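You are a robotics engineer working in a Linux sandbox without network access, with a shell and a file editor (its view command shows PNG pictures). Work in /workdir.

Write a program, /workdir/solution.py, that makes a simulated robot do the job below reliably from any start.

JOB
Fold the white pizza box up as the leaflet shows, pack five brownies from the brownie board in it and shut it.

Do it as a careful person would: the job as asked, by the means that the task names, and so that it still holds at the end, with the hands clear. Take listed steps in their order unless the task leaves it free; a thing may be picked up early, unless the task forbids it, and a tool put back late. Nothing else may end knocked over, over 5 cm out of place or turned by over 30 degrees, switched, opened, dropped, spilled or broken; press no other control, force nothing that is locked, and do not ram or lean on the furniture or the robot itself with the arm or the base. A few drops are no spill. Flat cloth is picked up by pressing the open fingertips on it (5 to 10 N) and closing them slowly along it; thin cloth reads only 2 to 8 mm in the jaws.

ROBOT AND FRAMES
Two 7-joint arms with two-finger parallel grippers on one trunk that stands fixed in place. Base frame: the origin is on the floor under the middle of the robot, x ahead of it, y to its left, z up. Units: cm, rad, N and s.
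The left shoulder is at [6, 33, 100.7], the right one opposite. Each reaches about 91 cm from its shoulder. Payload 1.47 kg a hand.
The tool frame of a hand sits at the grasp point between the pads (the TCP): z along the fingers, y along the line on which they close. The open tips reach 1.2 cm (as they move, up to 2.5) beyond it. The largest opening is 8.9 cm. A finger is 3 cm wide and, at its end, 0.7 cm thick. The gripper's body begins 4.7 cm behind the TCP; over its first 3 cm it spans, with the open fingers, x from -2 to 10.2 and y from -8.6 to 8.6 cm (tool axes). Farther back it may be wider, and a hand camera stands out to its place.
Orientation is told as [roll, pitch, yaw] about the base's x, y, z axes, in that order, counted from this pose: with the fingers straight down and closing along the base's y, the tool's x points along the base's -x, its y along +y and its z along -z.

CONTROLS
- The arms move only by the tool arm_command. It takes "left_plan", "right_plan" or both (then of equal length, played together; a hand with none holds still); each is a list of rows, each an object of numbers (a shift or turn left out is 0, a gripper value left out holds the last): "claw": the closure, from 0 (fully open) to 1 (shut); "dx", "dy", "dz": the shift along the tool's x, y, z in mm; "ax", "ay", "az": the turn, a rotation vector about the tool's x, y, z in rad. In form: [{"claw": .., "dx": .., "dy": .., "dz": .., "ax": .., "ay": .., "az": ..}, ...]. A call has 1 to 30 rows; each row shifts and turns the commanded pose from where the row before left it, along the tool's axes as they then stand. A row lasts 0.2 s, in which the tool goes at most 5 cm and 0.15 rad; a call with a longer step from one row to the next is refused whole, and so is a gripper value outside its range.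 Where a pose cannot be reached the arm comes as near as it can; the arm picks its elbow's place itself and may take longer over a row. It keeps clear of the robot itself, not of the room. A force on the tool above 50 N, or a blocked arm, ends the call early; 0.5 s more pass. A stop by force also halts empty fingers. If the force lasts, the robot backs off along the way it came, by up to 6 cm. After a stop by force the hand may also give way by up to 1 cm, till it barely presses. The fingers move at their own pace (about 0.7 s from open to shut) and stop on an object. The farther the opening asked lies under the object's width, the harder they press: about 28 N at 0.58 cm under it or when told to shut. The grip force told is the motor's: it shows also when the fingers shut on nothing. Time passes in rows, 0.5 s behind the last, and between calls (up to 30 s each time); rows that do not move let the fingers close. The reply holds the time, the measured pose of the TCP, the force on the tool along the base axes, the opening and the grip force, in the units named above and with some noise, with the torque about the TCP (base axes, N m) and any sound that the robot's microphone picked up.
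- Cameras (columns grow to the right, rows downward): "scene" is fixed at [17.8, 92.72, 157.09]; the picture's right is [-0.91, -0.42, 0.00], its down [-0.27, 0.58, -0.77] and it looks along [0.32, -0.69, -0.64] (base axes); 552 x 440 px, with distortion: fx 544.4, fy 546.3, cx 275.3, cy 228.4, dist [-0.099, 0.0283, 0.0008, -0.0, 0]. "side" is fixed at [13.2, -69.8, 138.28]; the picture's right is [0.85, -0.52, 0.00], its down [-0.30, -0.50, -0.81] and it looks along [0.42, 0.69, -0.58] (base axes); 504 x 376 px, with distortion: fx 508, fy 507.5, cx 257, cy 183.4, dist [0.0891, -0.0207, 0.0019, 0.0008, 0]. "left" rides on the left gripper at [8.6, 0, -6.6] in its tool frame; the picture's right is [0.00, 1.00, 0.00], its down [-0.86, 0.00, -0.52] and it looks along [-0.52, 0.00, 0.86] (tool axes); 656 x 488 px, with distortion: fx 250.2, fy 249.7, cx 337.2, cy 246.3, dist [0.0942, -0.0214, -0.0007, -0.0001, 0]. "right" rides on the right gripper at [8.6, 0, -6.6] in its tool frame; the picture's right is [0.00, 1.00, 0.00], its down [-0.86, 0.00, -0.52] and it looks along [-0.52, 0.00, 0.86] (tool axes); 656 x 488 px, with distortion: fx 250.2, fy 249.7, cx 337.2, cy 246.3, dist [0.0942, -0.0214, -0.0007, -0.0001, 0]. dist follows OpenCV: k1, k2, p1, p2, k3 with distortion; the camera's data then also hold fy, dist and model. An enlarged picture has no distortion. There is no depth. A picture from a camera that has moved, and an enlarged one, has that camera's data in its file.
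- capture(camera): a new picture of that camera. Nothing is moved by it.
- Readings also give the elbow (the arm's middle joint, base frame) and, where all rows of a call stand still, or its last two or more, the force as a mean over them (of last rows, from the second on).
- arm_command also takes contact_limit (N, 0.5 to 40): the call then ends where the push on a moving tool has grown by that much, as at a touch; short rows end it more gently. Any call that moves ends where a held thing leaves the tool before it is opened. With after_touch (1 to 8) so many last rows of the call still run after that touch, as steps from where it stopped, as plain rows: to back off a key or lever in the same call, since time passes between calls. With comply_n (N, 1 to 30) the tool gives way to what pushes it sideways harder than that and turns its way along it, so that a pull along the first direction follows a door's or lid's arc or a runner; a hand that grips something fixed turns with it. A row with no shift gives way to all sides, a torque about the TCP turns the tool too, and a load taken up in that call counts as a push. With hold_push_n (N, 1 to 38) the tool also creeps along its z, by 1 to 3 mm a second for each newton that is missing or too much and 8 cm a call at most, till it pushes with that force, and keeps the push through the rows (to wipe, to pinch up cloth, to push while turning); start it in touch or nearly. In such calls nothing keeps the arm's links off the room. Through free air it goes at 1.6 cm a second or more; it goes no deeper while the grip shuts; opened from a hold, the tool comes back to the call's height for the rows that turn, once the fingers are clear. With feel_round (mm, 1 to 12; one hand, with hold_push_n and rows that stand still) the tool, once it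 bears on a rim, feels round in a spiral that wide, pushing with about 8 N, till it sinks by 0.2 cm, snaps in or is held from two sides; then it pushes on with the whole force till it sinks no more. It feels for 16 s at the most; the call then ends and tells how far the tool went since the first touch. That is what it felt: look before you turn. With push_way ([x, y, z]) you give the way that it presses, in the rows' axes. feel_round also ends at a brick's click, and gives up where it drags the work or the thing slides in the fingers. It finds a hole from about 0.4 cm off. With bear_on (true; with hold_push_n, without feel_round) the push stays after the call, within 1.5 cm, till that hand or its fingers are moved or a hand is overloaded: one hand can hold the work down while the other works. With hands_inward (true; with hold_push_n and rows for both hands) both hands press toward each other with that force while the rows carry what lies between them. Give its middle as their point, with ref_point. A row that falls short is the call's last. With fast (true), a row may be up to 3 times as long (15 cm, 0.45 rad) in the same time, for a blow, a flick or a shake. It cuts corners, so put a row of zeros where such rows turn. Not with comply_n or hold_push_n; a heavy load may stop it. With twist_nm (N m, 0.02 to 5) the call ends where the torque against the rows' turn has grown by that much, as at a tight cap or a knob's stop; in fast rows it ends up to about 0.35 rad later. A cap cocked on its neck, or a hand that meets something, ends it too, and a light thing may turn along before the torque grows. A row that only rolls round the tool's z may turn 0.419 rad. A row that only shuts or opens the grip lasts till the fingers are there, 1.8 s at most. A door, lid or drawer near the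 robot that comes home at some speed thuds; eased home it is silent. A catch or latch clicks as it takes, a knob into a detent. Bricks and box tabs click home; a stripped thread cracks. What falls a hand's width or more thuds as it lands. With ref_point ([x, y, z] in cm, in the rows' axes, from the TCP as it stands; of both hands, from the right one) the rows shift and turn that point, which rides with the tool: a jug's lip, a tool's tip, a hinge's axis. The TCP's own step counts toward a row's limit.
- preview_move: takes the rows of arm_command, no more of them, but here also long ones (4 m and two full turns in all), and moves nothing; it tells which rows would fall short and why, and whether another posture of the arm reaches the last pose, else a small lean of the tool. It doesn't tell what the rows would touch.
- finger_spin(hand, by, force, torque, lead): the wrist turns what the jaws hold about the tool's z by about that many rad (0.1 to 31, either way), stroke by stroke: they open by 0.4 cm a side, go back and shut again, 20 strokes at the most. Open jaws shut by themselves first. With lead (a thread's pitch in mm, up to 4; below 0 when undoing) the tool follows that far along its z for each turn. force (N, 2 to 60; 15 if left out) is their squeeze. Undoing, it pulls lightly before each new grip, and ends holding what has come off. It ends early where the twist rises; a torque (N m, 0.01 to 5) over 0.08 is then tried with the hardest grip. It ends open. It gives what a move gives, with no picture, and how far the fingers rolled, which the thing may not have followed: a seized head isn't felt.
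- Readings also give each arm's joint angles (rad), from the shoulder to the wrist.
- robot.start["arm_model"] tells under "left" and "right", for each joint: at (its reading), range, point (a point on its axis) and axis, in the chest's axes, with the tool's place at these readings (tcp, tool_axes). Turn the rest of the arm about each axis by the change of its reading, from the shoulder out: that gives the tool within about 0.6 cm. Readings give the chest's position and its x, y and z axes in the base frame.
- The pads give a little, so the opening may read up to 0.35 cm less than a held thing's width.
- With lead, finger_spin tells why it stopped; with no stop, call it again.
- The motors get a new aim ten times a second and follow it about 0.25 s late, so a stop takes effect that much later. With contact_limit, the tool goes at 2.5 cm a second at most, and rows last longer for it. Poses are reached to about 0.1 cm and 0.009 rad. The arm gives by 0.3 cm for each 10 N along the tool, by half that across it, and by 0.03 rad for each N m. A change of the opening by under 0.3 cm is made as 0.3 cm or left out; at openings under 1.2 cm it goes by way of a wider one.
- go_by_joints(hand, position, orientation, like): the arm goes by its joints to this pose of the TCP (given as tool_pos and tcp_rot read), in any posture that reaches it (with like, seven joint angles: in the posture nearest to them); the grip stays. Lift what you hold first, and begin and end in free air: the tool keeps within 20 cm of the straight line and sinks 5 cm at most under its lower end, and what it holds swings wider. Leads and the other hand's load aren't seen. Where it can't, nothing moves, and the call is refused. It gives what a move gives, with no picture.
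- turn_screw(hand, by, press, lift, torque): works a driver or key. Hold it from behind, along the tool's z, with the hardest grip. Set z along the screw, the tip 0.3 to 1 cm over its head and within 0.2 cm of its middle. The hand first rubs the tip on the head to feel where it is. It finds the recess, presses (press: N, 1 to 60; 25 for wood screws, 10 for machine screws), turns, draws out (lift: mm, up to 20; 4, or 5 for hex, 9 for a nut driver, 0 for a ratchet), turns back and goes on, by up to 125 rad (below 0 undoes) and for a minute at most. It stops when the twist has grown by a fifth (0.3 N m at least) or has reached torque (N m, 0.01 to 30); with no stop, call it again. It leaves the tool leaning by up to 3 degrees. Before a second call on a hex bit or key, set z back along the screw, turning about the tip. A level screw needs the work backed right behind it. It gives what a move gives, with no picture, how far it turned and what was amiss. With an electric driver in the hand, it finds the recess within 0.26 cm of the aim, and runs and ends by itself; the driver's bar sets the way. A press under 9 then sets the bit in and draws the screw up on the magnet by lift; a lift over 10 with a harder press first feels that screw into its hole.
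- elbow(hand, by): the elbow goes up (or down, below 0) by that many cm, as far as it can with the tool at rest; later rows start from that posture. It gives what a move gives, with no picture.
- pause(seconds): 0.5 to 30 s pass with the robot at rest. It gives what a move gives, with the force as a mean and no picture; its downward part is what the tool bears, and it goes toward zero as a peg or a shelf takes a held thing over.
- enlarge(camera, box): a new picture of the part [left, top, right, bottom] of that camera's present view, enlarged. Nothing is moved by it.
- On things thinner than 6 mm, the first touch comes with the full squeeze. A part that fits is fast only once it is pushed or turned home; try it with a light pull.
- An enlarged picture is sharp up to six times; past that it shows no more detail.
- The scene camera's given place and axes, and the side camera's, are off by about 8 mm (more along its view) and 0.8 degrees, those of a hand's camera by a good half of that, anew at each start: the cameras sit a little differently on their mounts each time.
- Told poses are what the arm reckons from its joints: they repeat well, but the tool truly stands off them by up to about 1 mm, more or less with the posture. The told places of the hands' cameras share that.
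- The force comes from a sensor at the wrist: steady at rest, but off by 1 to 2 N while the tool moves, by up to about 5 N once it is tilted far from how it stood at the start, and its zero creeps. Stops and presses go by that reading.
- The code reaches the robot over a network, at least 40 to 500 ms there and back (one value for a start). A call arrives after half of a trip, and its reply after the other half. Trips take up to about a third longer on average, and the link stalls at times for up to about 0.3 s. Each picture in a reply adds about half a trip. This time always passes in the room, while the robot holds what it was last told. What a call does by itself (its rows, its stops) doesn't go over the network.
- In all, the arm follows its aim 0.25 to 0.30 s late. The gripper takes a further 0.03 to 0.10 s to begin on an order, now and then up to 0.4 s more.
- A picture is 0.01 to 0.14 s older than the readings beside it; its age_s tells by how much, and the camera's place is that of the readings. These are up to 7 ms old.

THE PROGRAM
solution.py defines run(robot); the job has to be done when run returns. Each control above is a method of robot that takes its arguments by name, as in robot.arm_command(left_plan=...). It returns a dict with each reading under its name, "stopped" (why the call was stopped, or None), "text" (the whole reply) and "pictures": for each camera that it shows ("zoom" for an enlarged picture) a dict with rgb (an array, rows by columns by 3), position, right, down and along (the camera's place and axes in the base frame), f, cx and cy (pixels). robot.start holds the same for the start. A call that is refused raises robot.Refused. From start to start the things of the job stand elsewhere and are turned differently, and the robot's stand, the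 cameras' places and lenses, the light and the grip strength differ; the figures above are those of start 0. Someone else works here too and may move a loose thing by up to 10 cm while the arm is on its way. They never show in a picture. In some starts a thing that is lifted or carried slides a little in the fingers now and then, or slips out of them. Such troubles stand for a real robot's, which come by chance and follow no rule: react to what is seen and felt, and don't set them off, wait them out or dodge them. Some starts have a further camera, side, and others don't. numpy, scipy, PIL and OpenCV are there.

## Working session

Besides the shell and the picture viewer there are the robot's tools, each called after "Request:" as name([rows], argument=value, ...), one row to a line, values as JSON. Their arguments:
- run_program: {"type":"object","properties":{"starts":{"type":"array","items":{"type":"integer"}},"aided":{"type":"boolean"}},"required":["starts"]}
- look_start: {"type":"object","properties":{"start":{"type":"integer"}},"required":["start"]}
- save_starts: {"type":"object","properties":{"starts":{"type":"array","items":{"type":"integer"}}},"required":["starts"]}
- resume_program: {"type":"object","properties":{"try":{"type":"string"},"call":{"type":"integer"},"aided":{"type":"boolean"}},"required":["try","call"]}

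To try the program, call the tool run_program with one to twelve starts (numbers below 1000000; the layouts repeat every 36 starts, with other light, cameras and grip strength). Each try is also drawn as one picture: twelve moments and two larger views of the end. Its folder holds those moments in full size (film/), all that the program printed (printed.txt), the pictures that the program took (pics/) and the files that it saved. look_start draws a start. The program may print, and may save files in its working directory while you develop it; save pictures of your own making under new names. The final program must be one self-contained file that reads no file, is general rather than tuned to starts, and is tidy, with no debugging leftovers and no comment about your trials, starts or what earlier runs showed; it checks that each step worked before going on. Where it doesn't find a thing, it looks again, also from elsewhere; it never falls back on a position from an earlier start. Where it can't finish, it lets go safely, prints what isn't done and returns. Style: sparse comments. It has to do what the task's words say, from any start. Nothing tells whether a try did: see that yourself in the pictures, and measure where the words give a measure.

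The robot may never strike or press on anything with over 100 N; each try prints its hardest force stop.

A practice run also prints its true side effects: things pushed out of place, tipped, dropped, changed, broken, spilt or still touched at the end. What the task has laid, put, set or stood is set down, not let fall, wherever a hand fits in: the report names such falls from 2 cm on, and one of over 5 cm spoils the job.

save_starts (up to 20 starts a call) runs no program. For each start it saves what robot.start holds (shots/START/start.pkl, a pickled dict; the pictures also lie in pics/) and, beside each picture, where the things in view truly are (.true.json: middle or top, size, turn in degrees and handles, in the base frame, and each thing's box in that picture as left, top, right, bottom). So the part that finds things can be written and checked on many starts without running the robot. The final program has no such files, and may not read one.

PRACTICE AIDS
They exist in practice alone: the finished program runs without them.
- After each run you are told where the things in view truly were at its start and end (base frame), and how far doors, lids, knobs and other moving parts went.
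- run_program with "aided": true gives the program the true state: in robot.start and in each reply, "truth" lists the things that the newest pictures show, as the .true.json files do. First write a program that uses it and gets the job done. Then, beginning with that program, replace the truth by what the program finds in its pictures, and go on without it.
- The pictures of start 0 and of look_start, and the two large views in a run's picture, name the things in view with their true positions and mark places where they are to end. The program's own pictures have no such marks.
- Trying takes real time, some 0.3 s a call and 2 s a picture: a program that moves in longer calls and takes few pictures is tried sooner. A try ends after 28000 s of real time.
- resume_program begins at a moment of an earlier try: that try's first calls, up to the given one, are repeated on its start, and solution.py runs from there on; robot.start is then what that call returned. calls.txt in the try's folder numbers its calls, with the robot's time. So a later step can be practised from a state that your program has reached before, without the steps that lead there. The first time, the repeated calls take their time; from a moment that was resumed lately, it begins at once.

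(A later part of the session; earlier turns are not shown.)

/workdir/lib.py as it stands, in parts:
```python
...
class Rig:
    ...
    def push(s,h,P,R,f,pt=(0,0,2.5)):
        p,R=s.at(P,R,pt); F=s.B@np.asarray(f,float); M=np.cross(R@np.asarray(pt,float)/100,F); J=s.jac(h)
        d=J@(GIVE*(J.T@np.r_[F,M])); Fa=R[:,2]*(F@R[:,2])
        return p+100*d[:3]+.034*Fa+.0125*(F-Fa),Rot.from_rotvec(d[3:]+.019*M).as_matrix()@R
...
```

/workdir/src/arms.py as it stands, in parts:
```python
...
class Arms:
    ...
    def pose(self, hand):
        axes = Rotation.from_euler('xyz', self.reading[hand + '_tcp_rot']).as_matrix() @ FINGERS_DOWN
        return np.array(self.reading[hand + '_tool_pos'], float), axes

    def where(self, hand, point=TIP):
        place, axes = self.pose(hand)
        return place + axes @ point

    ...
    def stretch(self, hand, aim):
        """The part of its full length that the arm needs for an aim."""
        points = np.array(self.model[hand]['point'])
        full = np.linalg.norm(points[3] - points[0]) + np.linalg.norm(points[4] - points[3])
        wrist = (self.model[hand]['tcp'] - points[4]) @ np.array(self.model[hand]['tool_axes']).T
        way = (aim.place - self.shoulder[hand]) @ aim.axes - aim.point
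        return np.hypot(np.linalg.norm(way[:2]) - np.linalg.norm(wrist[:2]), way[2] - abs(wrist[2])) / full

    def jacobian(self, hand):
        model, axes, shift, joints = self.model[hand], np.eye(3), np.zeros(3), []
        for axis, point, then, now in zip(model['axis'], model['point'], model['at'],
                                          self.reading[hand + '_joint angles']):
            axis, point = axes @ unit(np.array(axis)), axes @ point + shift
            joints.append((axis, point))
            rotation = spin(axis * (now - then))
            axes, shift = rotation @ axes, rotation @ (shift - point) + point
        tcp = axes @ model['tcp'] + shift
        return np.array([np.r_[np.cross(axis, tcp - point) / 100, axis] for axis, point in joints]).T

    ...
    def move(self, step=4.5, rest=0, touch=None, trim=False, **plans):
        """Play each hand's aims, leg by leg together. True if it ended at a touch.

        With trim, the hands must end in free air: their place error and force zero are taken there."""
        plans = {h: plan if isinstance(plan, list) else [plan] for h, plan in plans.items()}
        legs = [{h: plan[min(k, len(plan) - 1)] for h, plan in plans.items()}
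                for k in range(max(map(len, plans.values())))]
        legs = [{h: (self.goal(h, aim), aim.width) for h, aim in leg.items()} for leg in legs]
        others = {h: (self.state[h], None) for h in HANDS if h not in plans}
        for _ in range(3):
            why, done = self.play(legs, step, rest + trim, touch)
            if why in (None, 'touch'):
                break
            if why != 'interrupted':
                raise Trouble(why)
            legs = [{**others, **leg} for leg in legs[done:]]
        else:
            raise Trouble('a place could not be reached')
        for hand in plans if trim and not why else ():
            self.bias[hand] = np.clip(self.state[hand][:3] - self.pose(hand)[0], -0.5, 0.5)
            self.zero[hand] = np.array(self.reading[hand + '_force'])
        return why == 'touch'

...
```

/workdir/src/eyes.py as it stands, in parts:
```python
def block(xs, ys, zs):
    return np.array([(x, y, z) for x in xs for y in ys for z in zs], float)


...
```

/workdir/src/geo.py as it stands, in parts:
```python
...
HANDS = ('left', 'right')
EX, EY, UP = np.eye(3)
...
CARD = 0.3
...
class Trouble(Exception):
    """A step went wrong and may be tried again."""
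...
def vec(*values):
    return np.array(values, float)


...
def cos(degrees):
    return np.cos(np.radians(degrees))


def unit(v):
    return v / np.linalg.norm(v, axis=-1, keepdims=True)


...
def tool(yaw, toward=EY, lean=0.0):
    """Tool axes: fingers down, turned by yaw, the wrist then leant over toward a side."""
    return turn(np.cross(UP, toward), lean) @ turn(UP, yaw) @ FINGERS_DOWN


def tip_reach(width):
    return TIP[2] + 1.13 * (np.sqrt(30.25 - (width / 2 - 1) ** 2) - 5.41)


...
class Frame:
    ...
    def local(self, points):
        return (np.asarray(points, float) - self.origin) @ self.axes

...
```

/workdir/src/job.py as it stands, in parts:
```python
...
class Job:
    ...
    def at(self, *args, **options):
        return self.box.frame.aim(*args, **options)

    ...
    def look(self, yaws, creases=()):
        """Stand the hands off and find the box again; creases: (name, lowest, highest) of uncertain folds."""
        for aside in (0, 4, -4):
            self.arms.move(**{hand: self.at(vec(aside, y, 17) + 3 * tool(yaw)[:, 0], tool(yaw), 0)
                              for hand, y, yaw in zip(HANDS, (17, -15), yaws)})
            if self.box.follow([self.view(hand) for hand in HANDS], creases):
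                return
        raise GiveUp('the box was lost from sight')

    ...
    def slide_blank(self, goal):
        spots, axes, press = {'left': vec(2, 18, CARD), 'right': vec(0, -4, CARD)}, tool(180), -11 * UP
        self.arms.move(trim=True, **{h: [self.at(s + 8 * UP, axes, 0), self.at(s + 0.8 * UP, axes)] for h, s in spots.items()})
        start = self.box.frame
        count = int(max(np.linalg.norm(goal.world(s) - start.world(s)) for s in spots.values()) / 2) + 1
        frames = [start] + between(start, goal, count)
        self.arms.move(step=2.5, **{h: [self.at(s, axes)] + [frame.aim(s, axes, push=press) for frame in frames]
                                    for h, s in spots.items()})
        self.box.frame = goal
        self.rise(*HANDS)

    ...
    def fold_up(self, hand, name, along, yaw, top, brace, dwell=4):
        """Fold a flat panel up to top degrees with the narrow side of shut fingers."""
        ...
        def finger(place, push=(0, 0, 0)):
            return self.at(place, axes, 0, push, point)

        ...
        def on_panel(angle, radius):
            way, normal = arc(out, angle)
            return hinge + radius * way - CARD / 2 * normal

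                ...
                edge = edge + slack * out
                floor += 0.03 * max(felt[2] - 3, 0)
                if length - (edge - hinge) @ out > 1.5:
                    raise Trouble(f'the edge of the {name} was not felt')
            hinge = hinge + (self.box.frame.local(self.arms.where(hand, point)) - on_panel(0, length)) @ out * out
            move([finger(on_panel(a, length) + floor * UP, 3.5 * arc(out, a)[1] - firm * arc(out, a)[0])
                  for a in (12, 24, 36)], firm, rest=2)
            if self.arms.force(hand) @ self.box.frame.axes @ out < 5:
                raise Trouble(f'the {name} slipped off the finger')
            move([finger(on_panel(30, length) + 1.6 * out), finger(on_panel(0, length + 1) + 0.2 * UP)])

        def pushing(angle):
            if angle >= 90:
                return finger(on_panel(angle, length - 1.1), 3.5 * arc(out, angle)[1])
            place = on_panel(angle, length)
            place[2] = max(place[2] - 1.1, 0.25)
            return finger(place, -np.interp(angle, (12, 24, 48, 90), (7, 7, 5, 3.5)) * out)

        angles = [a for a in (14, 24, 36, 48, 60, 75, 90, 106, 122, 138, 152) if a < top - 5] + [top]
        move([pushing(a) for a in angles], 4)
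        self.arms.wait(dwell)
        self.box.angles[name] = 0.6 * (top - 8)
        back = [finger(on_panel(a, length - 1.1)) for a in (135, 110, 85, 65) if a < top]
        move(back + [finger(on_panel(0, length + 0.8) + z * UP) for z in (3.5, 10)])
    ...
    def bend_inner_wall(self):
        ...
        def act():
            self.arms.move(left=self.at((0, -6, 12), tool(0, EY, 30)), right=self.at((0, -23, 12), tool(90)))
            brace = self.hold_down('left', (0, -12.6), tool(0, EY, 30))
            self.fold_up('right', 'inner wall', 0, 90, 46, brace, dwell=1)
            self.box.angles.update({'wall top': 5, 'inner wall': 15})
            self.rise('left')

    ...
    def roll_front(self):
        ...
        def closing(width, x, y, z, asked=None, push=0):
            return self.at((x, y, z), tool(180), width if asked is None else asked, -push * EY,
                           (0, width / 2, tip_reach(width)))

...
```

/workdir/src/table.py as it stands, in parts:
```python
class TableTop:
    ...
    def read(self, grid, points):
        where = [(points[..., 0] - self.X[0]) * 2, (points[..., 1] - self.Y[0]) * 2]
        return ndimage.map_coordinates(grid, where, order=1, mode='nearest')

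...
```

View /workdir/v/a.png

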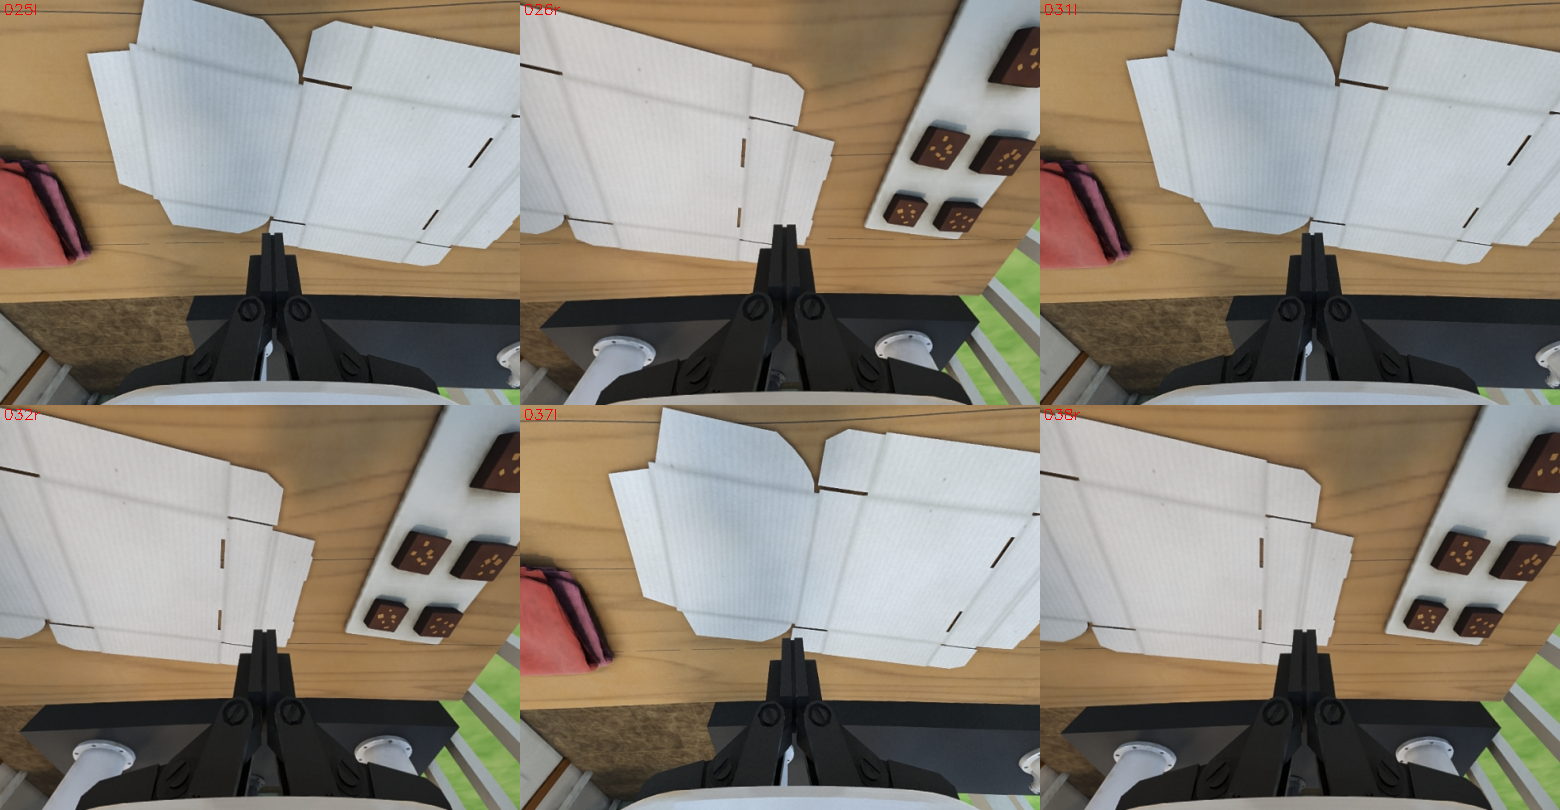

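```bash
cd /workdir && python3 - <<'E'
import re
def sub(f,a,b,n=1):
    s=open(f).read(); assert s.count(a)>=1,(f,a); open(f,'w').write(s.replace(a,b) if n==0 else s.replace(a,b,n))
A='src/arms.py'; J='src/job.py'
sub(A,"""        With trim, the hands must end in free air: their place error and force zero are taken there.""","""        With trim, the hands that end without a push take their place error and force zero there.""")
sub(A,"""        for hand in plans if trim and not why else ():
            self.bias[hand] = np.clip(self.state[hand][:3] - self.pose(hand)[0], -0.5, 0.5)
            self.zero[hand] = np.array(self.reading[hand + '_force'])
""","""        for hand, plan in plans.items():
            if trim and not why and not plan[-1].push.any():
                self.bias[hand] = np.clip(self.state[hand][:3] - self.pose(hand)[0], -0.5, 0.5)
                self.zero[hand] = np.array(self.reading[hand + '_force'])
""")
sub(A,"""    def jacobian(self, hand):""","""    def nearer(self, hand, aim):
        \"\"\"The aim, drawn back toward the shoulder till it is within easy reach.\"\"\"
        while self.stretch(hand, aim) > 0.95:
            aim = aim._replace(place=aim.place + unit((self.shoulder[hand] - aim.place) * (1, 1, 0)))
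        return aim

    def jacobian(self, hand):""")
sub(J,"""            self.arms.move(**{hand: self.at(vec(aside, y, 17) + 3 * tool(yaw)[:, 0], tool(yaw), 0)
                              for hand, y, yaw in zip(HANDS, (17, -15), yaws)})
""","""            self.arms.move(**{hand: self.arms.nearer(hand, self.at(vec(aside, y, 17) + 3 * tool(yaw)[:, 0], tool(yaw), 0))
                              for hand, y, yaw in zip(HANDS, (17, -15), yaws)})
""")
sub(J,"(0, width / 2, tip_reach(width)))","(0, -width / 2, tip_reach(width)))")
sub(J,"""        spots, axes, press = {'left': vec(2, 18, CARD), 'right': vec(0, -4, CARD)}, tool(180), -11 * UP
""","""        axes, press = tool(180), -15 * UP
        spots = {hand: next((spot for spot in options if self.arms.stretch(hand, self.at(spot + 8 * UP, axes)) < 0.96), options[-1])
                 for hand, options in (('left', block([-2], np.arange(31, 15, -2), [CARD])),
                                       ('right', block([-2], np.arange(-9, -1, 1), [CARD])))}
""")
sub(J,"""                raise Trouble(f'the {name} slipped off the finger')
            move([finger(on_panel(30, length) + 1.6 * out), finger(on_panel(0, length + 1) + 0.2 * UP)])
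""","""                raise Trouble(f'the {name} slipped off the finger')
            if top < 65:
                lifted = self.box.frame.local(self.arms.where(hand, point))
                move(finger(lifted - length * (cos(33) - cos(top)) * out, 3 * UP * 0 - 6 * out), 6, step=0.7, rest=5)
                move([finger(lifted + 2.5 * out), finger(lifted + 2.5 * out + 7 * UP)])
                return
            move([finger(on_panel(30, length) + 1.6 * out), finger(on_panel(0, length + 1) + 0.2 * UP)])
""".replace("3 * UP * 0 - 6 * out","-6 * out"))
sub(J,"self.fold_up('right', 'inner wall', 0, 90, 46, brace, dwell=1)","self.fold_up('right', 'inner wall', 0, 90, 58, brace, dwell=1)")
E
./M cheat=1 last=8 && python3 mock.py | tail -5; cat mock.py | head -60
```

```text
Tue Dec 29 04:56:26 2026
  1 == 14 pack five brownies call 185 robot 314s real 8s
  1 == 15 shut the lid call 237 robot 393s real 9s
  1 PRINT The box is folded, holds five brownies and is shut.
  1 == end call 257 robot 431s real 9s
The box is folded, holds five brownies and is shut.
# kinematic smoke test of solution.py (debug build): no physics, every act is run once
import pickle,runpy,os,sys,numpy as np,shutil
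from scipy.spatial.transform import Rotation as Rot
G=runpy.run_path('/workdir/solution.py')['run'].__globals__
st=pickle.load(open('/workdir/shots/24/start.pkl','rb')); shutil.rmtree('/tmp/mock',ignore_errors=True); os.makedirs('/tmp/mock'); os.chdir('/tmp/mock')
R0=np.diag([-1.,1,-1]); push={'left':np.zeros(3),'right':np.zeros(3)}
class Robot:
    class Refused(Exception): pass
    start=st
    def __init__(s): s.r={k:v for k,v in st.items() if k!='pictures'}
    def arm_command(s,contact_limit=None,**p):
        r=dict(s.r); r['stopped']=None
        assert len({len(v) for v in p.values()})==1
        for k,rows in p.items():
            h=k[:-5]; P=np.array(r[h+'_tool_pos']); R=Rot.from_euler('xyz',r[h+'_tcp_rot']).as_matrix()@R0; assert 1<=len(rows)<=30
            for w in rows:
                d=np.array([w[x] for x in('dx','dy','dz')])/10; a=np.array([w[x] for x in('ax','ay','az')]); assert np.linalg.norm(d)<=5 and np.linalg.norm(a)<=.15,(d,a)
                P=P+R@d; R=R@Rot.from_rotvec(a).as_matrix()
                if 'claw' in w: r[h+'_width']=max(8.9*(1-w['claw']),.3 if h=='left' else .96)
            r[h+'_tool_pos']=list(P); r[h+'_tcp_rot']=list(Rot.from_matrix(R@R0).as_euler('xyz')); r[h+'_force']=list(-push[h])
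            stt=G['to_state'](P,R); q=list(r[h+'_joint angles']); q[6]=(stt[5]-np.pi-np.arctan2(P[1]-(33 if h=='left' else -33),P[0]-6))*(1 if h=='left' else -1); r[h+'_joint angles']=q
        r['time']+=.2*len(rows)+.7; r['text']='heard: click' if push['left'][2]<-30 else ''
        if contact_limit: r['stopped']="row's line"
        s.r=r; return r
    def pause(s,seconds): s.r=dict(s.r,time=s.r['time']+seconds); return s.r
    def capture(s,camera): return dict(s.r,pictures={camera:st['pictures'][camera]})
A,J,B=G['Arms'],G['Job'],G['Box']; goal=A.goal
def g2(s,h,aim):
    push[h]=aim.push; k=s.stretch(h,aim)
    if k>.985: G['log']('   STRETCH',h,round(k,3))
    return goal(s,h,aim._replace(push=0*aim.push))
A.goal=g2
cal=J.calibrate
def c2(s,views,height): s.box.frame=G['Frame']((51.8,9.7,74)); cal(s,views[:2],height); return True
J.calibrate=c2; J.feel_height=(lambda f: lambda s:(f(s),74.)[1])(J.feel_height)
TT=G['TableTop']; ti=TT.__init__; TT.__init__=lambda s,v,b: ti(s,v[:2],b)
fol=B.follow
def f2(s,views,creases=()):
    keep=s.frame,dict(s.angles)
    if not hasattr(B,'once') and creases: B.once=1; fol(s,views,creases)
    s.frame,s.angles=keep; return True
B.follow=f2
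fb=G['find_brownies']; n=[0]
def b2(views,middle,span,levels):
    F=G['Frame']; fb(views,middle,(3,3),levels)
    if span[0]==13: return [F(middle,10)]
    if span[0]==12: n[0]+=1; return [] if n[0]==1 else [F(np.add(middle,(i,0,0))) for i in range(5)]
    return [F((50+7*i,-27,75),10) for i in range(5)]
G['find_brownies']=b2; G['LAST']=99; G['CHEAT']=0
G['run'](Robot()); os.system("grep -E '^==|STRETCH|PRINT' log.txt | uniq -c | cut -c5-")
```

Request:
run_program(starts=[25,31,13,2,7], aided=true)

```text
start 25: the program ran to its end; ended at 321 s after 154 calls; force stops 0; side effects: none; picture: runs/059_start25/film.png
truly, at the start (base frame, cm): white pizza box middle [61.0, 0.5, 74.2], turned 38.0 degrees; brownie middle [68.0, -24.4, 76.1], turned -81.0 degrees; white pizza box inside top [60.9, 0.6, 74.3], turned 38.0 degrees; brownie middle [69.6, -31.5, 76.0], turned -74.0 degrees; brownie middle [59.7, -26.3, 76.1], turned -79.0 degrees; brownie middle [77.1, -26.0, 76.0], turned -77.0 degrees; brownie middle [61.4, -33.4, 76.0], turned -72.0 degrees; white pizza box left back ear middle [44.3, 3.0, 74.2], turned to 0.0 degrees (shut 90.0, open 0.0); white pizza box back wall middle [53.5, 10.2, 74.2], turned to 0.0 degrees (shut 90.0, open 0.0); white pizza box left lid wing middle [37.7, 13.2, 74.1], turned to 0.0 degrees (shut 90.0, open 0.0); white pizza box lid middle [46.3, 19.4, 74.2], turned to -0.0 degrees (shut 90.0, open 0.0); white pizza box left side middle [51.7, -6.7, 74.1], turned to 0.0 degrees (shut 90.0, open 0.0); white pizza box right back ear middle [62.8, 17.3, 74.2], turned to 0.0 degrees (shut 90.0, open 0.0); white pizza box right lid wing middle [54.6, 26.2, 74.2], turned to 0.0 degrees (shut 90.0,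 open 0.0); white pizza box lid flap middle [39.5, 28.3, 74.1], turned to 0.0 degrees (shut 90.0, open 0.0); white pizza box right side middle [70.2, 7.6, 74.2], turned to -0.0 degrees (shut 90.0, open 0.0)
truly, at the end (base frame, cm): white pizza box middle [53.8, 11.4, 74.2], turned 5.0 degrees; brownie middle [67.8, -24.3, 75.9], turned -80.0 degrees; white pizza box inside top [53.8, 11.6, 74.3], turned 5.0 degrees; brownie middle [69.5, -31.4, 75.9], turned -74.0 degrees; brownie middle [59.6, -26.3, 75.9], turned -79.0 degrees; brownie middle [77.0, -25.9, 75.9], turned -77.0 degrees; brownie middle [61.3, -33.4, 75.9], turned -71.0 degrees; white pizza box left back ear middle [43.2, 22.7, 76.7], turned to -0.8 degrees (shut 90.0, open 0.0); white pizza box right front ear middle [61.4, 2.5, 77.2], turned to 85.6 degrees (shut 90.0, open 0.0); white pizza box inner wall middle [55.4, -6.5, 74.3], turned to 2.9 degrees (shut 90.0, open 0.0); white pizza box back wall middle [52.8, 23.6, 74.2], turned to -0.0 degrees (shut 90.0, open 0.0); white pizza box left front ear middle [48.0, 1.2, 77.2], turned to 84.1 degrees (shut 90.0, open 0.0); white pizza box wall top middle [55.2, -3.6, 74.2], turned to 0.3 degrees (shut 90.0, open 0.0); white pizza box front wall middle [54.9, -0.8, 74.1], turned to -0.0 degrees (shut 90.0, open 0.0); white pizza box right back ear middle [62.4, 24.4, 76.7], turned to -0.8 degrees (shut 90.0, open 0.0); white pizza box lid middle [51.8, 35.3, 74.1], turned to 0.0 degrees (shut 90.0, open 0.0)
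truly, parts that move: white pizza box left back ear turns from 90 (shut) to 0 (open) degrees: 0 at the start, -8.5 to 0 on the way, -0.8 at the end; white pizza box back wall turns from 90 (shut) to 0 (open) degrees: 0 at the start, -0.3 to 0 on the way, -0 at the end; white pizza box left lid wing turns from 90 (shut) to 0 (open) degrees: 0 at the start, 0 to 0 on the way, 0 at the end; white pizza box lid turns from 90 (shut) to 0 (open) degrees: -0 at the start, -0 to 0.2 on the way, 0 at the end; white pizza box left side turns from 90 (shut) to 0 (open) degrees: 0 at the start, -0.7 to 138.7 on the way, 80.3 at the end; white pizza box right back ear turns from 90 (shut) to 0 (open) degrees: 0 at the start, -7.5 to 0 on the way, -0.8 at the end; white pizza box right lid wing turns from 90 (shut) to 0 (open) degrees: 0 at the start, 0 to 0 on the way, 0 at the end; white pizza box lid flap turns from 90 (shut) to 0 (open) degrees: 0 at the start, 0 to 0.1 on the way, 0.1 at the end
fold the far side up: the far side slipped off the finger
Stopped: could not raise the edge of the front. Not done: edge of the front up, front wall up and locked, make room for the lid, back ears in, flap up, near wing up, far wing up, back wall up, pack five brownies, shut the lid

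start 31: the program ran to its end; ended at 106 s after 68 calls; force stops 2, the hardest at 56 N; side effects: none; picture: runs/059_start31/film.png
truly, at the start (base frame, cm): white pizza box middle [46.2, 9.4, 74.1], turned -25.0 degrees; brownie middle [61.0, -28.1, 75.9], turned -98.0 degrees; white pizza box inside top [46.3, 9.5, 74.3], turned -25.0 degrees; brownie middle [44.7, -21.9, 75.9], turned -101.0 degrees; brownie middle [52.0, -30.5, 75.9], turned -96.0 degrees; brownie middle [43.6, -29.2, 75.9], turned -93.0 degrees; brownie middle [53.1, -23.2, 75.9], turned -102.0 degrees; brownie board middle [52.6, -26.8, 74.5], turned -98.0 degrees; white pizza box front wall middle [41.2, -1.8, 74.1], turned to -0.0 degrees (shut 90.0, open 0.0); white pizza box left front ear middle [30.5, 3.1, 74.1], turned to -0.0 degrees (shut 90.0, open 0.0); white pizza box left side middle [35.6, 14.2, 74.1], turned to 0.0 degrees (shut 90.0, open 0.0); white pizza box wall top middle [40.0, -4.4, 74.1], turned to -0.0 degrees (shut 90.0, open 0.0); white pizza box inner wall middle [38.8, -7.0, 74.1], turned to 0.0 degrees (shut 90.0, open 0.0); white pizza box right front ear middle [51.8, -6.6, 74.1], turned to -0.0 degrees (shut 90.0, open 0.0); white pizza box right side middle [56.9, 4.5, 74.1], turned to 0.0 degrees (shut 90.0, open 0.0); white pizza box back wall middle [51.3, 20.5, 74.1], turned to -0.0 degrees (shut 90.0, open 0.0)
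truly, at the end (base frame, cm): white pizza box middle [49.0, 10.4, 74.2], turned -2.0 degrees; brownie middle [61.0, -28.1, 75.9], turned -98.0 degrees; white pizza box inside top [49.0, 10.6, 74.3], turned -2.0 degrees; brownie middle [44.7, -21.9, 75.9], turned -101.0 degrees; brownie middle [52.0, -30.5, 75.9], turned -96.0 degrees; brownie middle [43.6, -29.2, 75.9], turned -93.0 degrees; brownie middle [53.1, -23.2, 75.9], turned -102.0 degrees; white pizza box back wall middle [49.5, 22.6, 74.2], turned to -0.0 degrees (shut 90.0, open 0.0); white pizza box wall top middle [48.3, -4.7, 74.2], turned to -0.0 degrees (shut 90.0, open 0.0); white pizza box inner wall middle [48.2, -7.5, 74.2], turned to -0.0 degrees (shut 90.0, open 0.0); white pizza box front wall middle [48.4, -1.8, 74.2], turned to 0.0 degrees (shut 90.0, open 0.0); white pizza box left back ear middle [37.8, 23.1, 74.2], turned to 0.0 degrees (shut 90.0, open 0.0); white pizza box lid middle [50.0, 34.3, 74.1], turned to 0.0 degrees (shut 90.0, open 0.0); white pizza box right front ear middle [60.1, -2.3, 74.2], turned to 0.0 degrees (shut 90.0, open 0.0); white pizza box left lid wing middle [39.3, 35.1, 74.2], turned to 0.1 degrees (shut 90.0, open 0.0); white pizza box right back ear middle [61.2, 22.1, 74.2], turned to 0.0 degrees (shut 90.0, open 0.0)
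truly, parts that move: white pizza box front wall turns from 90 (shut) to 0 (open) degrees: -0 at the start, -0 to -0 on the way, 0 at the end; white pizza box left front ear turns from 90 (shut) to 0 (open) degrees: -0 at the start, -0 to -0 on the way, 0 at the end; white pizza box left side turns from 90 (shut) to 0 (open) degrees: 0 at the start, 0 to 0.1 on the way, 0.1 at the end; white pizza box wall top turns from 90 (shut) to 0 (open) degrees: -0 at the start, -0 to -0 on the way, -0 at the end; white pizza box inner wall turns from 90 (shut) to 0 (open) degrees: 0 at the start, 0 to 0 on the way, -0 at the end; white pizza box right front ear turns from 90 (shut) to 0 (open) degrees: -0 at the start, -0 to -0 on the way, 0 at the end; white pizza box right side turns from 90 (shut) to 0 (open) degrees: 0 at the start, 0 to 0 on the way, 0 at the end; white pizza box back wall turns from 90 (shut) to 0 (open) degrees: -0 at the start, -0 to -0 on the way, -0 at the end
fold the near side up: the edge of the near side was not felt
fold the near side up: stopped in row 5 (right hand): the force on the tool passed its limit at 55 N (the readings are from after the stop)
fold the near side up: the edge of the near side was not felt
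fold the near side up: stopped in row 6 (right hand): the force on the tool passed its limit at 56 N (the readings are from after the stop)
Stopped: could not fold the near side up. Not done: near side up, far side up, near front ear in, far front ear in, edge of the front up, front wall up and locked, make room for the lid, back ears in, flap up, near wing up, far wing up, back wall up, pack five brownies, shut the lid

start 13: the program ran to its end; ended at 83 s after 49 calls; force stops 0; side effects: none; picture: runs/059_start13/film.png
truly, at the start (base frame, cm): white pizza box middle [64.8, -1.0, 74.2], turned -3.0 degrees; brownie middle [64.7, -25.4, 76.1], turned 71.0 degrees; white pizza box inside top [64.8, -0.8, 74.3], turned -3.0 degrees; brownie middle [79.5, -34.5, 76.0], turned 69.0 degrees; brownie middle [74.0, -24.7, 76.1], turned 73.0 degrees; brownie middle [71.5, -31.7, 76.0], turned 67.0 degrees; brownie middle [82.0, -27.5, 76.1], turned 76.0 degrees; white pizza box left side middle [53.1, -0.5, 74.2], turned to -0.0 degrees (shut 90.0, open 0.0); white pizza box left back ear middle [53.6, 11.7, 74.2], turned to 0.0 degrees (shut 90.0, open 0.0); white pizza box left front ear middle [52.5, -12.7, 74.2], turned to -0.0 degrees (shut 90.0, open 0.0); white pizza box inner wall middle [63.9, -19.0, 74.1], turned to -0.0 degrees (shut 90.0, open 0.0); white pizza box wall top middle [64.1, -16.1, 74.2], turned to -0.0 degrees (shut 90.0, open 0.0); brownie board middle [72.7, -28.2, 74.7], turned 71.0 degrees; white pizza box left lid wing middle [55.2, 23.7, 74.2], turned to 0.0 degrees (shut 90.0, open 0.0); white pizza box back wall middle [65.3, 11.2, 74.2], turned to 0.0 degrees (shut 90.0, open 0.0); white pizza box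 front wall middle [64.2, -13.2, 74.2], turned to 0.0 degrees (shut 90.0, open 0.0)
truly, at the end (base frame, cm): white pizza box middle [58.4, 7.7, 74.2], turned -1.0 degrees; brownie middle [59.0, -17.1, 76.1], turned 69.0 degrees; white pizza box inside top [58.4, 7.9, 74.3], turned -1.0 degrees; brownie middle [73.6, -26.4, 76.0], turned 67.0 degrees; brownie middle [68.3, -16.6, 76.1], turned 72.0 degrees; brownie middle [65.7, -23.4, 76.0], turned 66.0 degrees; brownie middle [76.2, -19.5, 76.1], turned 75.0 degrees; white pizza box left side middle [48.8, 7.9, 76.7], turned to 80.8 degrees (shut 90.0, open 0.0); white pizza box left front ear middle [48.5, -4.3, 76.7], turned to -0.6 degrees (shut 90.0, open 0.0); white pizza box right side middle [70.1, 7.4, 74.2], turned to 0.1 degrees (shut 90.0, open 0.0); white pizza box front wall middle [58.1, -4.5, 74.2], turned to 0.0 degrees (shut 90.0, open 0.0); white pizza box right back ear middle [70.3, 19.6, 74.2], turned to 0.0 degrees (shut 90.0, open 0.0); white pizza box wall top middle [58.0, -7.4, 74.2], turned to -0.0 degrees (shut 90.0, open 0.0); white pizza box left back ear middle [49.1, 20.1, 76.7], turned to -0.6 degrees (shut 90.0, open 0.0); white pizza box back wall middle [58.7, 19.9, 74.2], turned to -0.0 degrees (shut 90.0, open 0.0); white pizza box inner wall middle [57.9, -10.2, 74.2], turned to -0.0 degrees (shut 90.0, open 0.0)
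truly, parts that move: white pizza box left side turns from 90 (shut) to 0 (open) degrees: -0 at the start, -1.3 to 140.8 on the way, 80.8 at the end; white pizza box left back ear turns from 90 (shut) to 0 (open) degrees: 0 at the start, -12.9 to 0.3 on the way, -0.6 at the end; white pizza box left front ear turns from 90 (shut) to 0 (open) degrees: -0 at the start, -12.9 to -0 on the way, -0.6 at the end; white pizza box inner wall turns from 90 (shut) to 0 (open) degrees: -0 at the start, -0.1 to -0 on the way, -0 at the end; white pizza box wall top turns from 90 (shut) to 0 (open) degrees: -0 at the start, -0 to -0 on the way, -0 at the end; white pizza box left lid wing turns from 90 (shut) to 0 (open) degrees: 0 at the start, 0 to 0 on the way, 0 at the end; white pizza box back wall turns from 90 (shut) to 0 (open) degrees: 0 at the start, 0 to 0 on the way, -0 at the end; white pizza box front wall turns from 90 (shut) to 0 (open) degrees: 0 at the start, 0 to 0 on the way, 0 at the end
fold the far side up: a place could not be reached
Stopped: a place could not be reached. Not done: far side up, near front ear in, far front ear in, edge of the front up, front wall up and locked, make room for the lid, back ears in, flap up, near wing up, far wing up, back wall up, pack five brownies, shut the lid
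The hands could not be drawn clear.

start 2: the program ran to its end; ended at 232 s after 126 calls; force stops 3, the hardest at 78 N; side effects: brownie broken; picture: runs/059_start2/film.png
truly, at the start (base frame, cm): white pizza box middle [59.1, -8.1, 74.2], turned -6.0 degrees; brownie middle [77.0, -35.7, 76.1], turned 65.0 degrees; white pizza box inside top [59.2, -7.9, 74.3], turned -6.0 degrees; brownie middle [69.7, -31.4, 76.1], turned 62.0 degrees; brownie middle [65.9, -37.7, 76.1], turned 56.0 degrees; brownie middle [60.5, -30.3, 76.2], turned 59.0 degrees; brownie middle [73.2, -42.1, 76.0], turned 57.0 degrees; white pizza box left back ear middle [48.7, 5.1, 74.2], turned to -0.0 degrees (shut 90.0, open 0.0); white pizza box left side middle [47.5, -7.0, 74.2], turned to -0.0 degrees (shut 90.0, open 0.0); white pizza box back wall middle [60.3, 4.1, 74.2], turned to 0.0 degrees (shut 90.0, open 0.0); white pizza box left lid wing middle [50.8, 17.1, 74.2], turned to -0.0 degrees (shut 90.0, open 0.0); white pizza box lid middle [61.5, 15.7, 74.2], turned to 0.0 degrees (shut 90.0, open 0.0); white pizza box left front ear middle [46.3, -19.2, 74.2], turned to -0.0 degrees (shut 90.0, open 0.0); white pizza box right back ear middle [72.0, 2.9, 74.2], turned to 0.0 degrees (shut 90.0, open 0.0); white pizza box right side middle [70.8, -9.2, 74.2], turned to 0.0 degrees (shut 90.0, open 0.0); white pizza box front wall middle [58.0, -20.3, 74.2], turned to 0.0 degrees (shut 90.0, open 0.0)
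truly, at the end (base frame, cm): white pizza box middle [55.0, 7.3, 74.2], turned -2.0 degrees; brownie middle [57.5, -12.2, 75.9], turned 54.0 degrees; white pizza box inside top [55.0, 7.5, 74.3], turned -2.0 degrees; brownie middle [66.7, -14.5, 76.1], turned 56.0 degrees; brownie middle [62.4, -20.2, 76.1], turned 49.0 degrees; brownie middle [69.1, -25.4, 76.0], turned 51.0 degrees; brownie middle [73.3, -19.7, 76.0], turned 58.0 degrees; white pizza box inner wall middle [54.3, -10.6, 74.2], turned to -0.3 degrees (shut 90.0, open 0.0); white pizza box left front ear middle [48.0, -2.0, 77.1], turned to 86.0 degrees (shut 90.0, open 0.0); white pizza box wall top middle [54.4, -7.8, 74.2], turned to 0.2 degrees (shut 90.0, open 0.0); white pizza box right front ear middle [61.4, -2.6, 77.2], turned to 84.2 degrees (shut 90.0, open 0.0); white pizza box front wall middle [54.5, -4.9, 74.2], turned to 0.0 degrees (shut 90.0, open 0.0); white pizza box left back ear middle [45.8, 19.8, 76.7], turned to -4.5 degrees (shut 90.0, open 0.0); white pizza box back wall middle [55.5, 19.5, 74.2], turned to -0.1 degrees (shut 90.0, open 0.0); brownie board middle [64.6, -17.3, 74.7], turned 53.0 degrees; white pizza box right back ear middle [65.2, 19.1, 76.7], turned to -0.7 degrees (shut 90.0, open 0.0)
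truly, parts that move: white pizza box left back ear turns from 90 (shut) to 0 (open) degrees: -0 at the start, -17.4 to 0.1 on the way, -4.5 at the end; white pizza box left side turns from 90 (shut) to 0 (open) degrees: -0 at the start, -0 to 142.5 on the way, 81.9 at the end; white pizza box back wall turns from 90 (shut) to 0 (open) degrees: 0 at the start, -0.6 to 0.1 on the way, -0.1 at the end; white pizza box left lid wing turns from 90 (shut) to 0 (open) degrees: -0 at the start, -0 to -0 on the way, 0 at the end; white pizza box lid turns from 90 (shut) to 0 (open) degrees: 0 at the start, -0.1 to 0.1 on the way, 0.1 at the end; white pizza box left front ear turns from 90 (shut) to 0 (open) degrees: -0 at the start, -17.4 to 149.1 on the way, 86 at the end; white pizza box right back ear turns from 90 (shut) to 0 (open) degrees: 0 at the start, -8.6 to 0 on the way, -0.7 at the end; white pizza box right side turns from 90 (shut) to 0 (open) degrees: 0 at the start, 0 to 138.8 on the way, 79.8 at the end
fold the far side up: the far side slipped off the finger
raise the edge of the front: stopped in row 4 (right hand): the force on the tool passed its limit at 78 N (the readings are from after the stop)
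raise the edge of the front: stopped in row 4 (right hand): the force on the tool passed its limit at 50 N (the readings are from after the stop)
raise the edge of the front: the edge of the inner wall was not felt
raise the edge of the front: stopped in row 2 (left hand): the force on the tool passed its limit at 50 N (the readings are from after the stop)
Stopped: could not raise the edge of the front. Not done: edge of the front up, front wall up and locked, make room for the lid, back ears in, flap up, near wing up, far wing up, back wall up, pack five brownies, shut the lid

start 7: the program ran to its end; ended at 240 s after 128 calls; force stops 0; side effects: none; picture: runs/059_start7/film.png
truly, at the start (base frame, cm): white pizza box middle [55.7, 7.2, 74.1], turned -14.0 degrees; brownie middle [54.1, -33.7, 75.9], turned -73.0 degrees; white pizza box inside top [55.7, 7.4, 74.3], turned -14.0 degrees; brownie middle [52.5, -26.5, 75.9], turned -80.0 degrees; brownie middle [62.4, -31.9, 75.9], turned -75.0 degrees; brownie middle [60.9, -24.7, 75.9], turned -82.0 degrees; brownie middle [69.9, -26.5, 75.9], turned -78.0 degrees; white pizza box left side middle [44.3, 10.0, 74.1], turned to 0.0 degrees (shut 90.0, open 0.0); white pizza box left back ear middle [47.2, 21.8, 74.1], turned to 0.0 degrees (shut 90.0, open 0.0); white pizza box left front ear middle [41.4, -1.9, 74.1], turned to -0.0 degrees (shut 90.0, open 0.0); white pizza box back wall middle [58.6, 19.1, 74.1], turned to -0.0 degrees (shut 90.0, open 0.0); white pizza box front wall middle [52.8, -4.7, 74.1], turned to -0.0 degrees (shut 90.0, open 0.0); white pizza box wall top middle [52.1, -7.5, 74.1], turned to -0.0 degrees (shut 90.0, open 0.0); white pizza box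 inner wall middle [51.5, -10.2, 74.1], turned to 0.0 degrees (shut 90.0, open 0.0); white pizza box right side middle [67.1, 4.4, 74.1], turned to 0.0 degrees (shut 90.0, open 0.0); white pizza box left lid wing middle [51.0, 33.3, 74.1], turned to 0.0 degrees (shut 90.0, open 0.0)
truly, at the end (base frame, cm): white pizza box middle [51.4, 8.2, 74.1], turned 10.0 degrees; brownie middle [54.1, -33.7, 75.9], turned -73.0 degrees; white pizza box inside top [51.4, 8.4, 74.3], turned 10.0 degrees; brownie middle [52.5, -26.5, 75.9], turned -80.0 degrees; brownie middle [62.4, -31.9, 75.9], turned -75.0 degrees; brownie middle [60.9, -24.7, 75.9], turned -82.0 degrees; brownie middle [69.9, -26.5, 75.9], turned -78.0 degrees; white pizza box inner wall middle [54.0, -6.3, 79.7], turned to 48.5 degrees (shut 90.0, open 0.0); white pizza box wall top middle [54.0, -5.9, 77.0], turned to 6.4 degrees (shut 90.0, open 0.0); white pizza box right back ear middle [58.8, 21.9, 76.7], turned to -0.7 degrees (shut 90.0, open 0.0); white pizza box right front ear middle [59.7, 0.0, 77.2], turned to 85.2 degrees (shut 90.0, open 0.0); white pizza box left front ear middle [46.6, -2.3, 77.1], turned to 86.3 degrees (shut 90.0, open 0.0); white pizza box front wall middle [53.5, -3.4, 75.5], turned to 31.1 degrees (shut 90.0, open 0.0); white pizza box back wall middle [49.3, 20.3, 74.1], turned to -0.0 degrees (shut 90.0, open 0.0); white pizza box right lid wing middle [57.7, 34.0, 74.2], turned to 0.2 degrees (shut 90.0, open 0.0); white pizza box lid middle [47.2, 31.8, 74.1], turned to 0.0 degrees (shut 90.0, open 0.0)
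truly, parts that move: white pizza box left side turns from 90 (shut) to 0 (open) degrees: 0 at the start, 0 to 141 on the way, 81.2 at the end; white pizza box left back ear turns from 90 (shut) to 0 (open) degrees: 0 at the start, -13.3 to 0 on the way, -0.5 at the end; white pizza box left front ear turns from 90 (shut) to 0 (open) degrees: -0 at the start, -13.3 to 149.5 on the way, 86.3 at the end; white pizza box back wall turns from 90 (shut) to 0 (open) degrees: -0 at the start, -1.9 to -0 on the way, -0 at the end; white pizza box front wall turns from 90 (shut) to 0 (open) degrees: -0 at the start, -0.1 to 90.5 on the way, 31.1 at the end; white pizza box wall top turns from 90 (shut) to 0 (open) degrees: -0 at the start, -0 to 20.3 on the way, 6.4 at the end; white pizza box inner wall turns from 90 (shut) to 0 (open) degrees: 0 at the start, -0.2 to 98.5 on the way, 48.5 at the end; white pizza box right side turns from 90 (shut) to 0 (open) degrees: 0 at the start, 0 to 138.5 on the way, 79.9 at the end
lock the front wall: the inner wall does not come up to the front wall
Stopped: could not lock the front wall. Not done: front wall up and locked, make room for the lid, back ears in, flap up, near wing up, far wing up, back wall up, pack five brownies, shut the lid
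```

```bash
cd /workdir && for s in 13 2 31 25 7; do ./T 059 $s 1 150; done; ./T 059 31 2 | head -22; ./T 059 13 3 | head
```

```text
== 1 lay it out call 14 robot 22s real 31s
[15] 25 l(-2.08 31.10 1.17) F(0 0 -0) w0.00 r(-1.95 -8.98 1.10) F(0 0 0) w0.00  
   BOX MOVED [64.8, -1.0, 74.2] -3.0 -> [58.4, 7.9, 74.2] -1.0
[16] 28 l(-12.47 41.18 0.15) F(3 -4 12) w0.00 r(-10.42 1.03 0.21) F(3 -6 15) w0.00  
[17] 29 l(-1.89 30.55 10.11) F(-0 0 1) w0.00 r(-1.59 -9.61 10.03) F(-0 -0 -1) w0.00  
[18] 31 l(3.08 16.98 17.05) F(-0 0 1) w0.00 r(2.99 -15.04 17.02) F(-0 -0 -0) w0.00  
  LOOK True 191/225 0.7s at [58.32  7.8  74.05] -1.2 true ([58.4, 7.9, 74.2], -1.0) 
== 1 lay it out call 15 robot 29s real 36s
[16] 33 l(-2.07 30.96 1.09) F(0 0 0) w0.00 r(-2.06 -8.94 1.00) F(-0 -0 0) w0.00  
   BOX MOVED [59.1, -8.1, 74.2] -6.0 -> [55.2, 7.2, 74.2] -3.0
[17] 36 l(-11.98 47.89 0.26) F(3 -6 15) w0.00 r(-8.39 7.79 0.24) F(2 -6 14) w0.00  
[18] 37 l(-1.70 30.69 10.05) F(-1 0 0) w0.00 r(-2.02 -9.65 10.10) F(0 -0 0) w0.00  
[19] 39 l(3.06 17.02 17.02) F(-0 0 -0) w0.00 r(2.95 -14.99 17.08) F(0 0 0) w0.00  
  LOOK True 241/266 0.7s at [55.06  7.11 73.99] -2.5 true ([55.1, 7.2, 74.2], -3.0) 
== 1 lay it out call 14 robot 21s real 31s
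[15] 26 l(-2.18 30.89 0.98) F(-0 -0 0) w0.00 r(-1.91 -9.06 1.02) F(0 0 0) w0.00  
   BOX MOVED [46.2, 9.4, 74.2] -25.0 -> [49.0, 10.1, 74.2] -6.0
[16] 28 l(-11.84 29.43 0.14) F(4 3 10) w0.00 r(4.16 -7.13 0.19) F(-6 -3 14) w0.00  
[17] 30 l(-1.64 31.03 10.07) F(-0 0 -0) w0.00 r(-2.42 -8.91 10.04) F(0 0 -0) w0.00  
[18] 31 l(3.12 16.96 17.04) F(-0 0 -0) w0.00 r(3.05 -14.98 17.04) F(-0 -0 -0) w0.00  
  LOOK True 245/254 0.8s at [49.07 10.04 74.09] -6.3 true ([49.0, 10.1, 74.2], -6.0) 
[21] 35 l(-1.93 31.03 1.17) F(-0 0 -0) w0.00 r(-2.05 -8.87 1.11) F(0 0 -0) w0.00  
[22] 36 l(-4.81 30.58 0.14) F(5 1 11) w0.00 r(-0.95 -9.26 0.20) F(-6 0 15) w0.00  
[23] 38 l(-1.87 30.93 9.99) F(0 0 -1) w0.00 r(-2.36 -9.08 10.00) F(-0 0 -0) w0.00  
[24] 39 l(3.00 16.95 16.95) F(0 0 0) w0.00 r(3.05 -14.98 17.02) F(-0 0 -0) w0.00  
  LOOK True 240/254 0.2s at [49.24 10.09 74.09] -2.3 true ([49.2, 10.1, 74.2], -2.0) 
== 1 lay it out call 15 robot 36s real 43s
[16] 41 l(-2.18 31.03 1.06) F(-0 0 0) w0.00 r(-2.00 -9.11 0.98) F(0 -0 0) w0.00  
   BOX MOVED [61.0, 0.5, 74.2] 38.0 -> [54.9, 8.5, 74.1] 7.0
[17] 44 l(16.99 38.17 0.21) F(-7 -0 16) w0.00 r(-7.16 5.73 0.22) F(2 -6 13) w0.00  
[18] 46 l(-2.25 31.13 10.05) F(-0 -0 -0) w0.00 r(-1.79 -9.39 10.05) F(-0 0 -1) w0.00  
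[19] 48 l(3.10 17.14 17.04) F(-0 0 -0) w0.00 r(2.99 -15.01 17.03) F(-0 0 -0) w0.00  
  LOOK True 248/265 0.3s at [54.73  8.57 74.  ] 6.7 true ([54.8, 8.6, 74.2], 7.0) 
[22] 52 l(-1.95 31.08 1.12) F(-0 0 -0) w0.00 r(-2.07 -8.98 1.10) F(-0 -0 -0) w0.00  
[23] 53 l(0.21 32.27 0.22) F(-6 -3 17) w0.00 r(-3.78 -7.69 0.20) F(4 -4 13) w0.00  
[24] 55 l(-2.32 30.66 9.97) F(-0 0 -0) w0.00 r(-1.59 -9.53 10.03) F(0 0 -0) w0.00  
[25] 57 l(3.03 17.02 17.00) F(0 0 -0) w0.00 r(3.01 -14.93 17.04) F(-0 0 -0) w0.00  
  LOOK True 240/254 0.3s at [54.07  9.59 74.  ] 2.2 true ([54.1, 9.6, 74.2], 2.0) 
== 1 lay it out call 14 robot 27s real 36s
[15] 32 l(-2.02 31.03 1.21) F(0 0 -0) w0.00 r(-1.91 -8.97 1.19) F(-0 -1 -0) w0.00  
   BOX MOVED [55.7, 7.2, 74.2] -14.0 -> [51.4, 9.5, 74.1] -3.0
[16] 34 l(-15.10 30.91 0.26) F(6 -1 16) w0.00 r(-5.63 -8.07 0.25) F(6 -2 14) w0.00  
[17] 36 l(-1.77 30.79 10.01) F(-0 -0 0) w0.00 r(-1.77 -9.28 9.97) F(-0 0 0) w0.00  
[18] 37 l(2.99 16.90 16.98) F(0 -0 -0) w0.00 r(2.90 -15.02 16.99) F(-0 -0 0) w0.00  
  LOOK True 243/260 0.2s at [51.22  9.63 73.94] -2.9 true ([51.3, 9.6, 74.2], -3.0) 
== 2 near side up call 26 robot 39s real 56s
[27] 45 l(-15.96 8.00 14.20) F(0 0 0) w0.00 r(5.04 -6.98 11.02) F(-0 -0 0) w0.00  
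[28] 47 r(5.05 -1.02 1.41) F(-0 -0 0) w0.00  
[29] 49 r(4.94 -1.06 0.32) F(-1 1 27) w0.00  
[30] 51 l(-16.72 -0.11 0.85) F(0 -0 1) w0.00 r(4.94 -1.05 0.32) F(-1 1 28) w0.00  
[31] 52 l(-16.56 0.01 -0.04) F(-0 0 -0) w0.00 r(4.94 -1.05 0.32) F(-1 1 28) w0.00  
[32] 53 l(-14.60 -0.19 0.35) F(-1 0 -1) w0.00 r(4.93 -1.06 0.31) F(8 2 27) w0.00  
[33] 54 l(-13.42 -0.15 0.45) F(-1 0 -1) w0.00 r(4.92 -1.06 0.31) F(8 2 27) w0.00  
PRINT fold the near side up: the edge of the near side was not felt
[34] 56 l(-13.35 -0.08 0.35) F(-1 0 -0) w0.00 r(4.92 -1.06 0.31) F(8 2 27) w0.00  
[35] 57 l(-13.15 0.01 13.84) F(-0 0 -1) w0.00 r(4.17 -1.30 11.81) F(0 0 -0) w0.00  
[36] 60 l(-2.60 15.98 16.87) F(-0 0 -0) w0.00 r(2.45 -15.18 15.26) F(-0 0 -0) w0.00  
  LOOK True 221/231 0.9s at [48.55  9.75 74.09] -2.5 true ([48.5, 9.8, 74.2], -3.0) 
[39] 63 l(-15.70 8.08 13.88) F(-0 0 -1) w0.00 r(4.21 -7.31 9.07) F(0 0 -0) w0.00  
[40] 65 r(3.98 -1.30 0.32) F(-3 -4 17) w0.00  
[41] 67 r(4.32 -0.94 0.42) F(2 3 -13) w0.00  stopped in row 5 (right hand): the force on the tool passed its limit at 55 N (the reading
PRINT fold the near side up: stopped in row 5 (right hand): the force on the tool passed its limit at 55 N (the readings are from after the stop)
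[42] 68 l(-15.55 8.15 13.80) F(0 0 -0) w0.00 r(4.74 -0.85 0.74) F(3 4 -18) w0.00  
[43] 70 l(-15.34 8.23 14.20) F(-0 -0 -0) w0.00 r(5.23 -0.70 14.31) F(3 4 -18) w0.00  
[44] 72 l(-2.72 16.03 16.99) F(-1 0 -0) w0.00 r(3.49 -14.80 17.29) F(3 4 -18) w0.00  
  LOOK True 230/237 0.8s at [49.14 10.21 74.09] -2.2 true ([49.1, 10.2, 74.2], -2.0) 
[47] 76 l(-15.83 8.13 13.92) F(-0 0 -0) w0.00 r(5.54 -6.90 11.34) F(3 4 -18) w0.00  
== 3 far side up call 35 robot 62s real 97s
[36] 65 l(15.81 8.00 13.82) F(0 0 0) w0.00 r(-5.02 -7.01 10.92) F(0 0 0) w0.00  
[37] 67 r(-5.01 -1.02 1.37) F(0 -0 0) w0.00  
[38] 69 r(-5.07 -0.96 0.33) F(-0 1 28) w0.00  
[39] 70 l(15.87 6.44 12.60) F(0 0 0) w0.00 r(-5.07 -0.96 0.33) F(-0 1 27) w0.00   left hand out of reach, approached as far as the arm can: row 1 (row 1: the arm is stretched; short by 2.1 c
[40] 72 l(16.33 3.57 5.58) F(-0 -0 1) w0.00 r(-5.07 -0.96 0.33) F(-0 1 27) w0.00   left hand out of reach, approached as far as the arm can: row 2 (row 2: the arm is stretched; short by 1.1 
[41] 73 l(16.25 3.19 4.49) F(-0 0 -0) w0.00 r(-5.07 -0.96 0.33) F(-0 1 27) w0.00   left hand out of reach, approached as far as the arm can: row 1 (row 1: the arm is stretched; short by 1.6 
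PRINT fold the far side up: a place could not be reached
[42] 74 l(16.22 3.20 4.42) F(0 0 0) w0.00 r(-5.07 -0.96 0.33) F(-0 1 27) w0.00  
[43] 76 l(16.28 3.25 5.77) F(-0 0 0) w0.00 r(-5.33 -1.45 3.29) F(-0 0 0) w0.00   left hand out of reach, approached as far as the arm can: row 2 (row 2: the arm is stretched; short by 2.0 cm
```

```bash
cd /workdir && python3 - <<'E'
import cv2,numpy as np,glob
fs=[sorted(glob.glob(f'runs/{r}/snap_*r.png'))[i] for r,i in (('059_start13',3),('059_start13',4),('058_start13',4),('059_start2',3),('059_start2',4),('059_start2',5))]
ims=[cv2.resize(cv2.imread(f),(520,390),interpolation=cv2.INTER_AREA) for f in fs]
for f,im in zip(fs,ims): cv2.putText(im,f[5:],(3,14),0,0.5,(0,0,255),1)
cv2.imwrite('v/a.png',np.vstack([np.hstack(ims[:3]),np.hstack(ims[3:])]))
E
```

```text
(no output)
```

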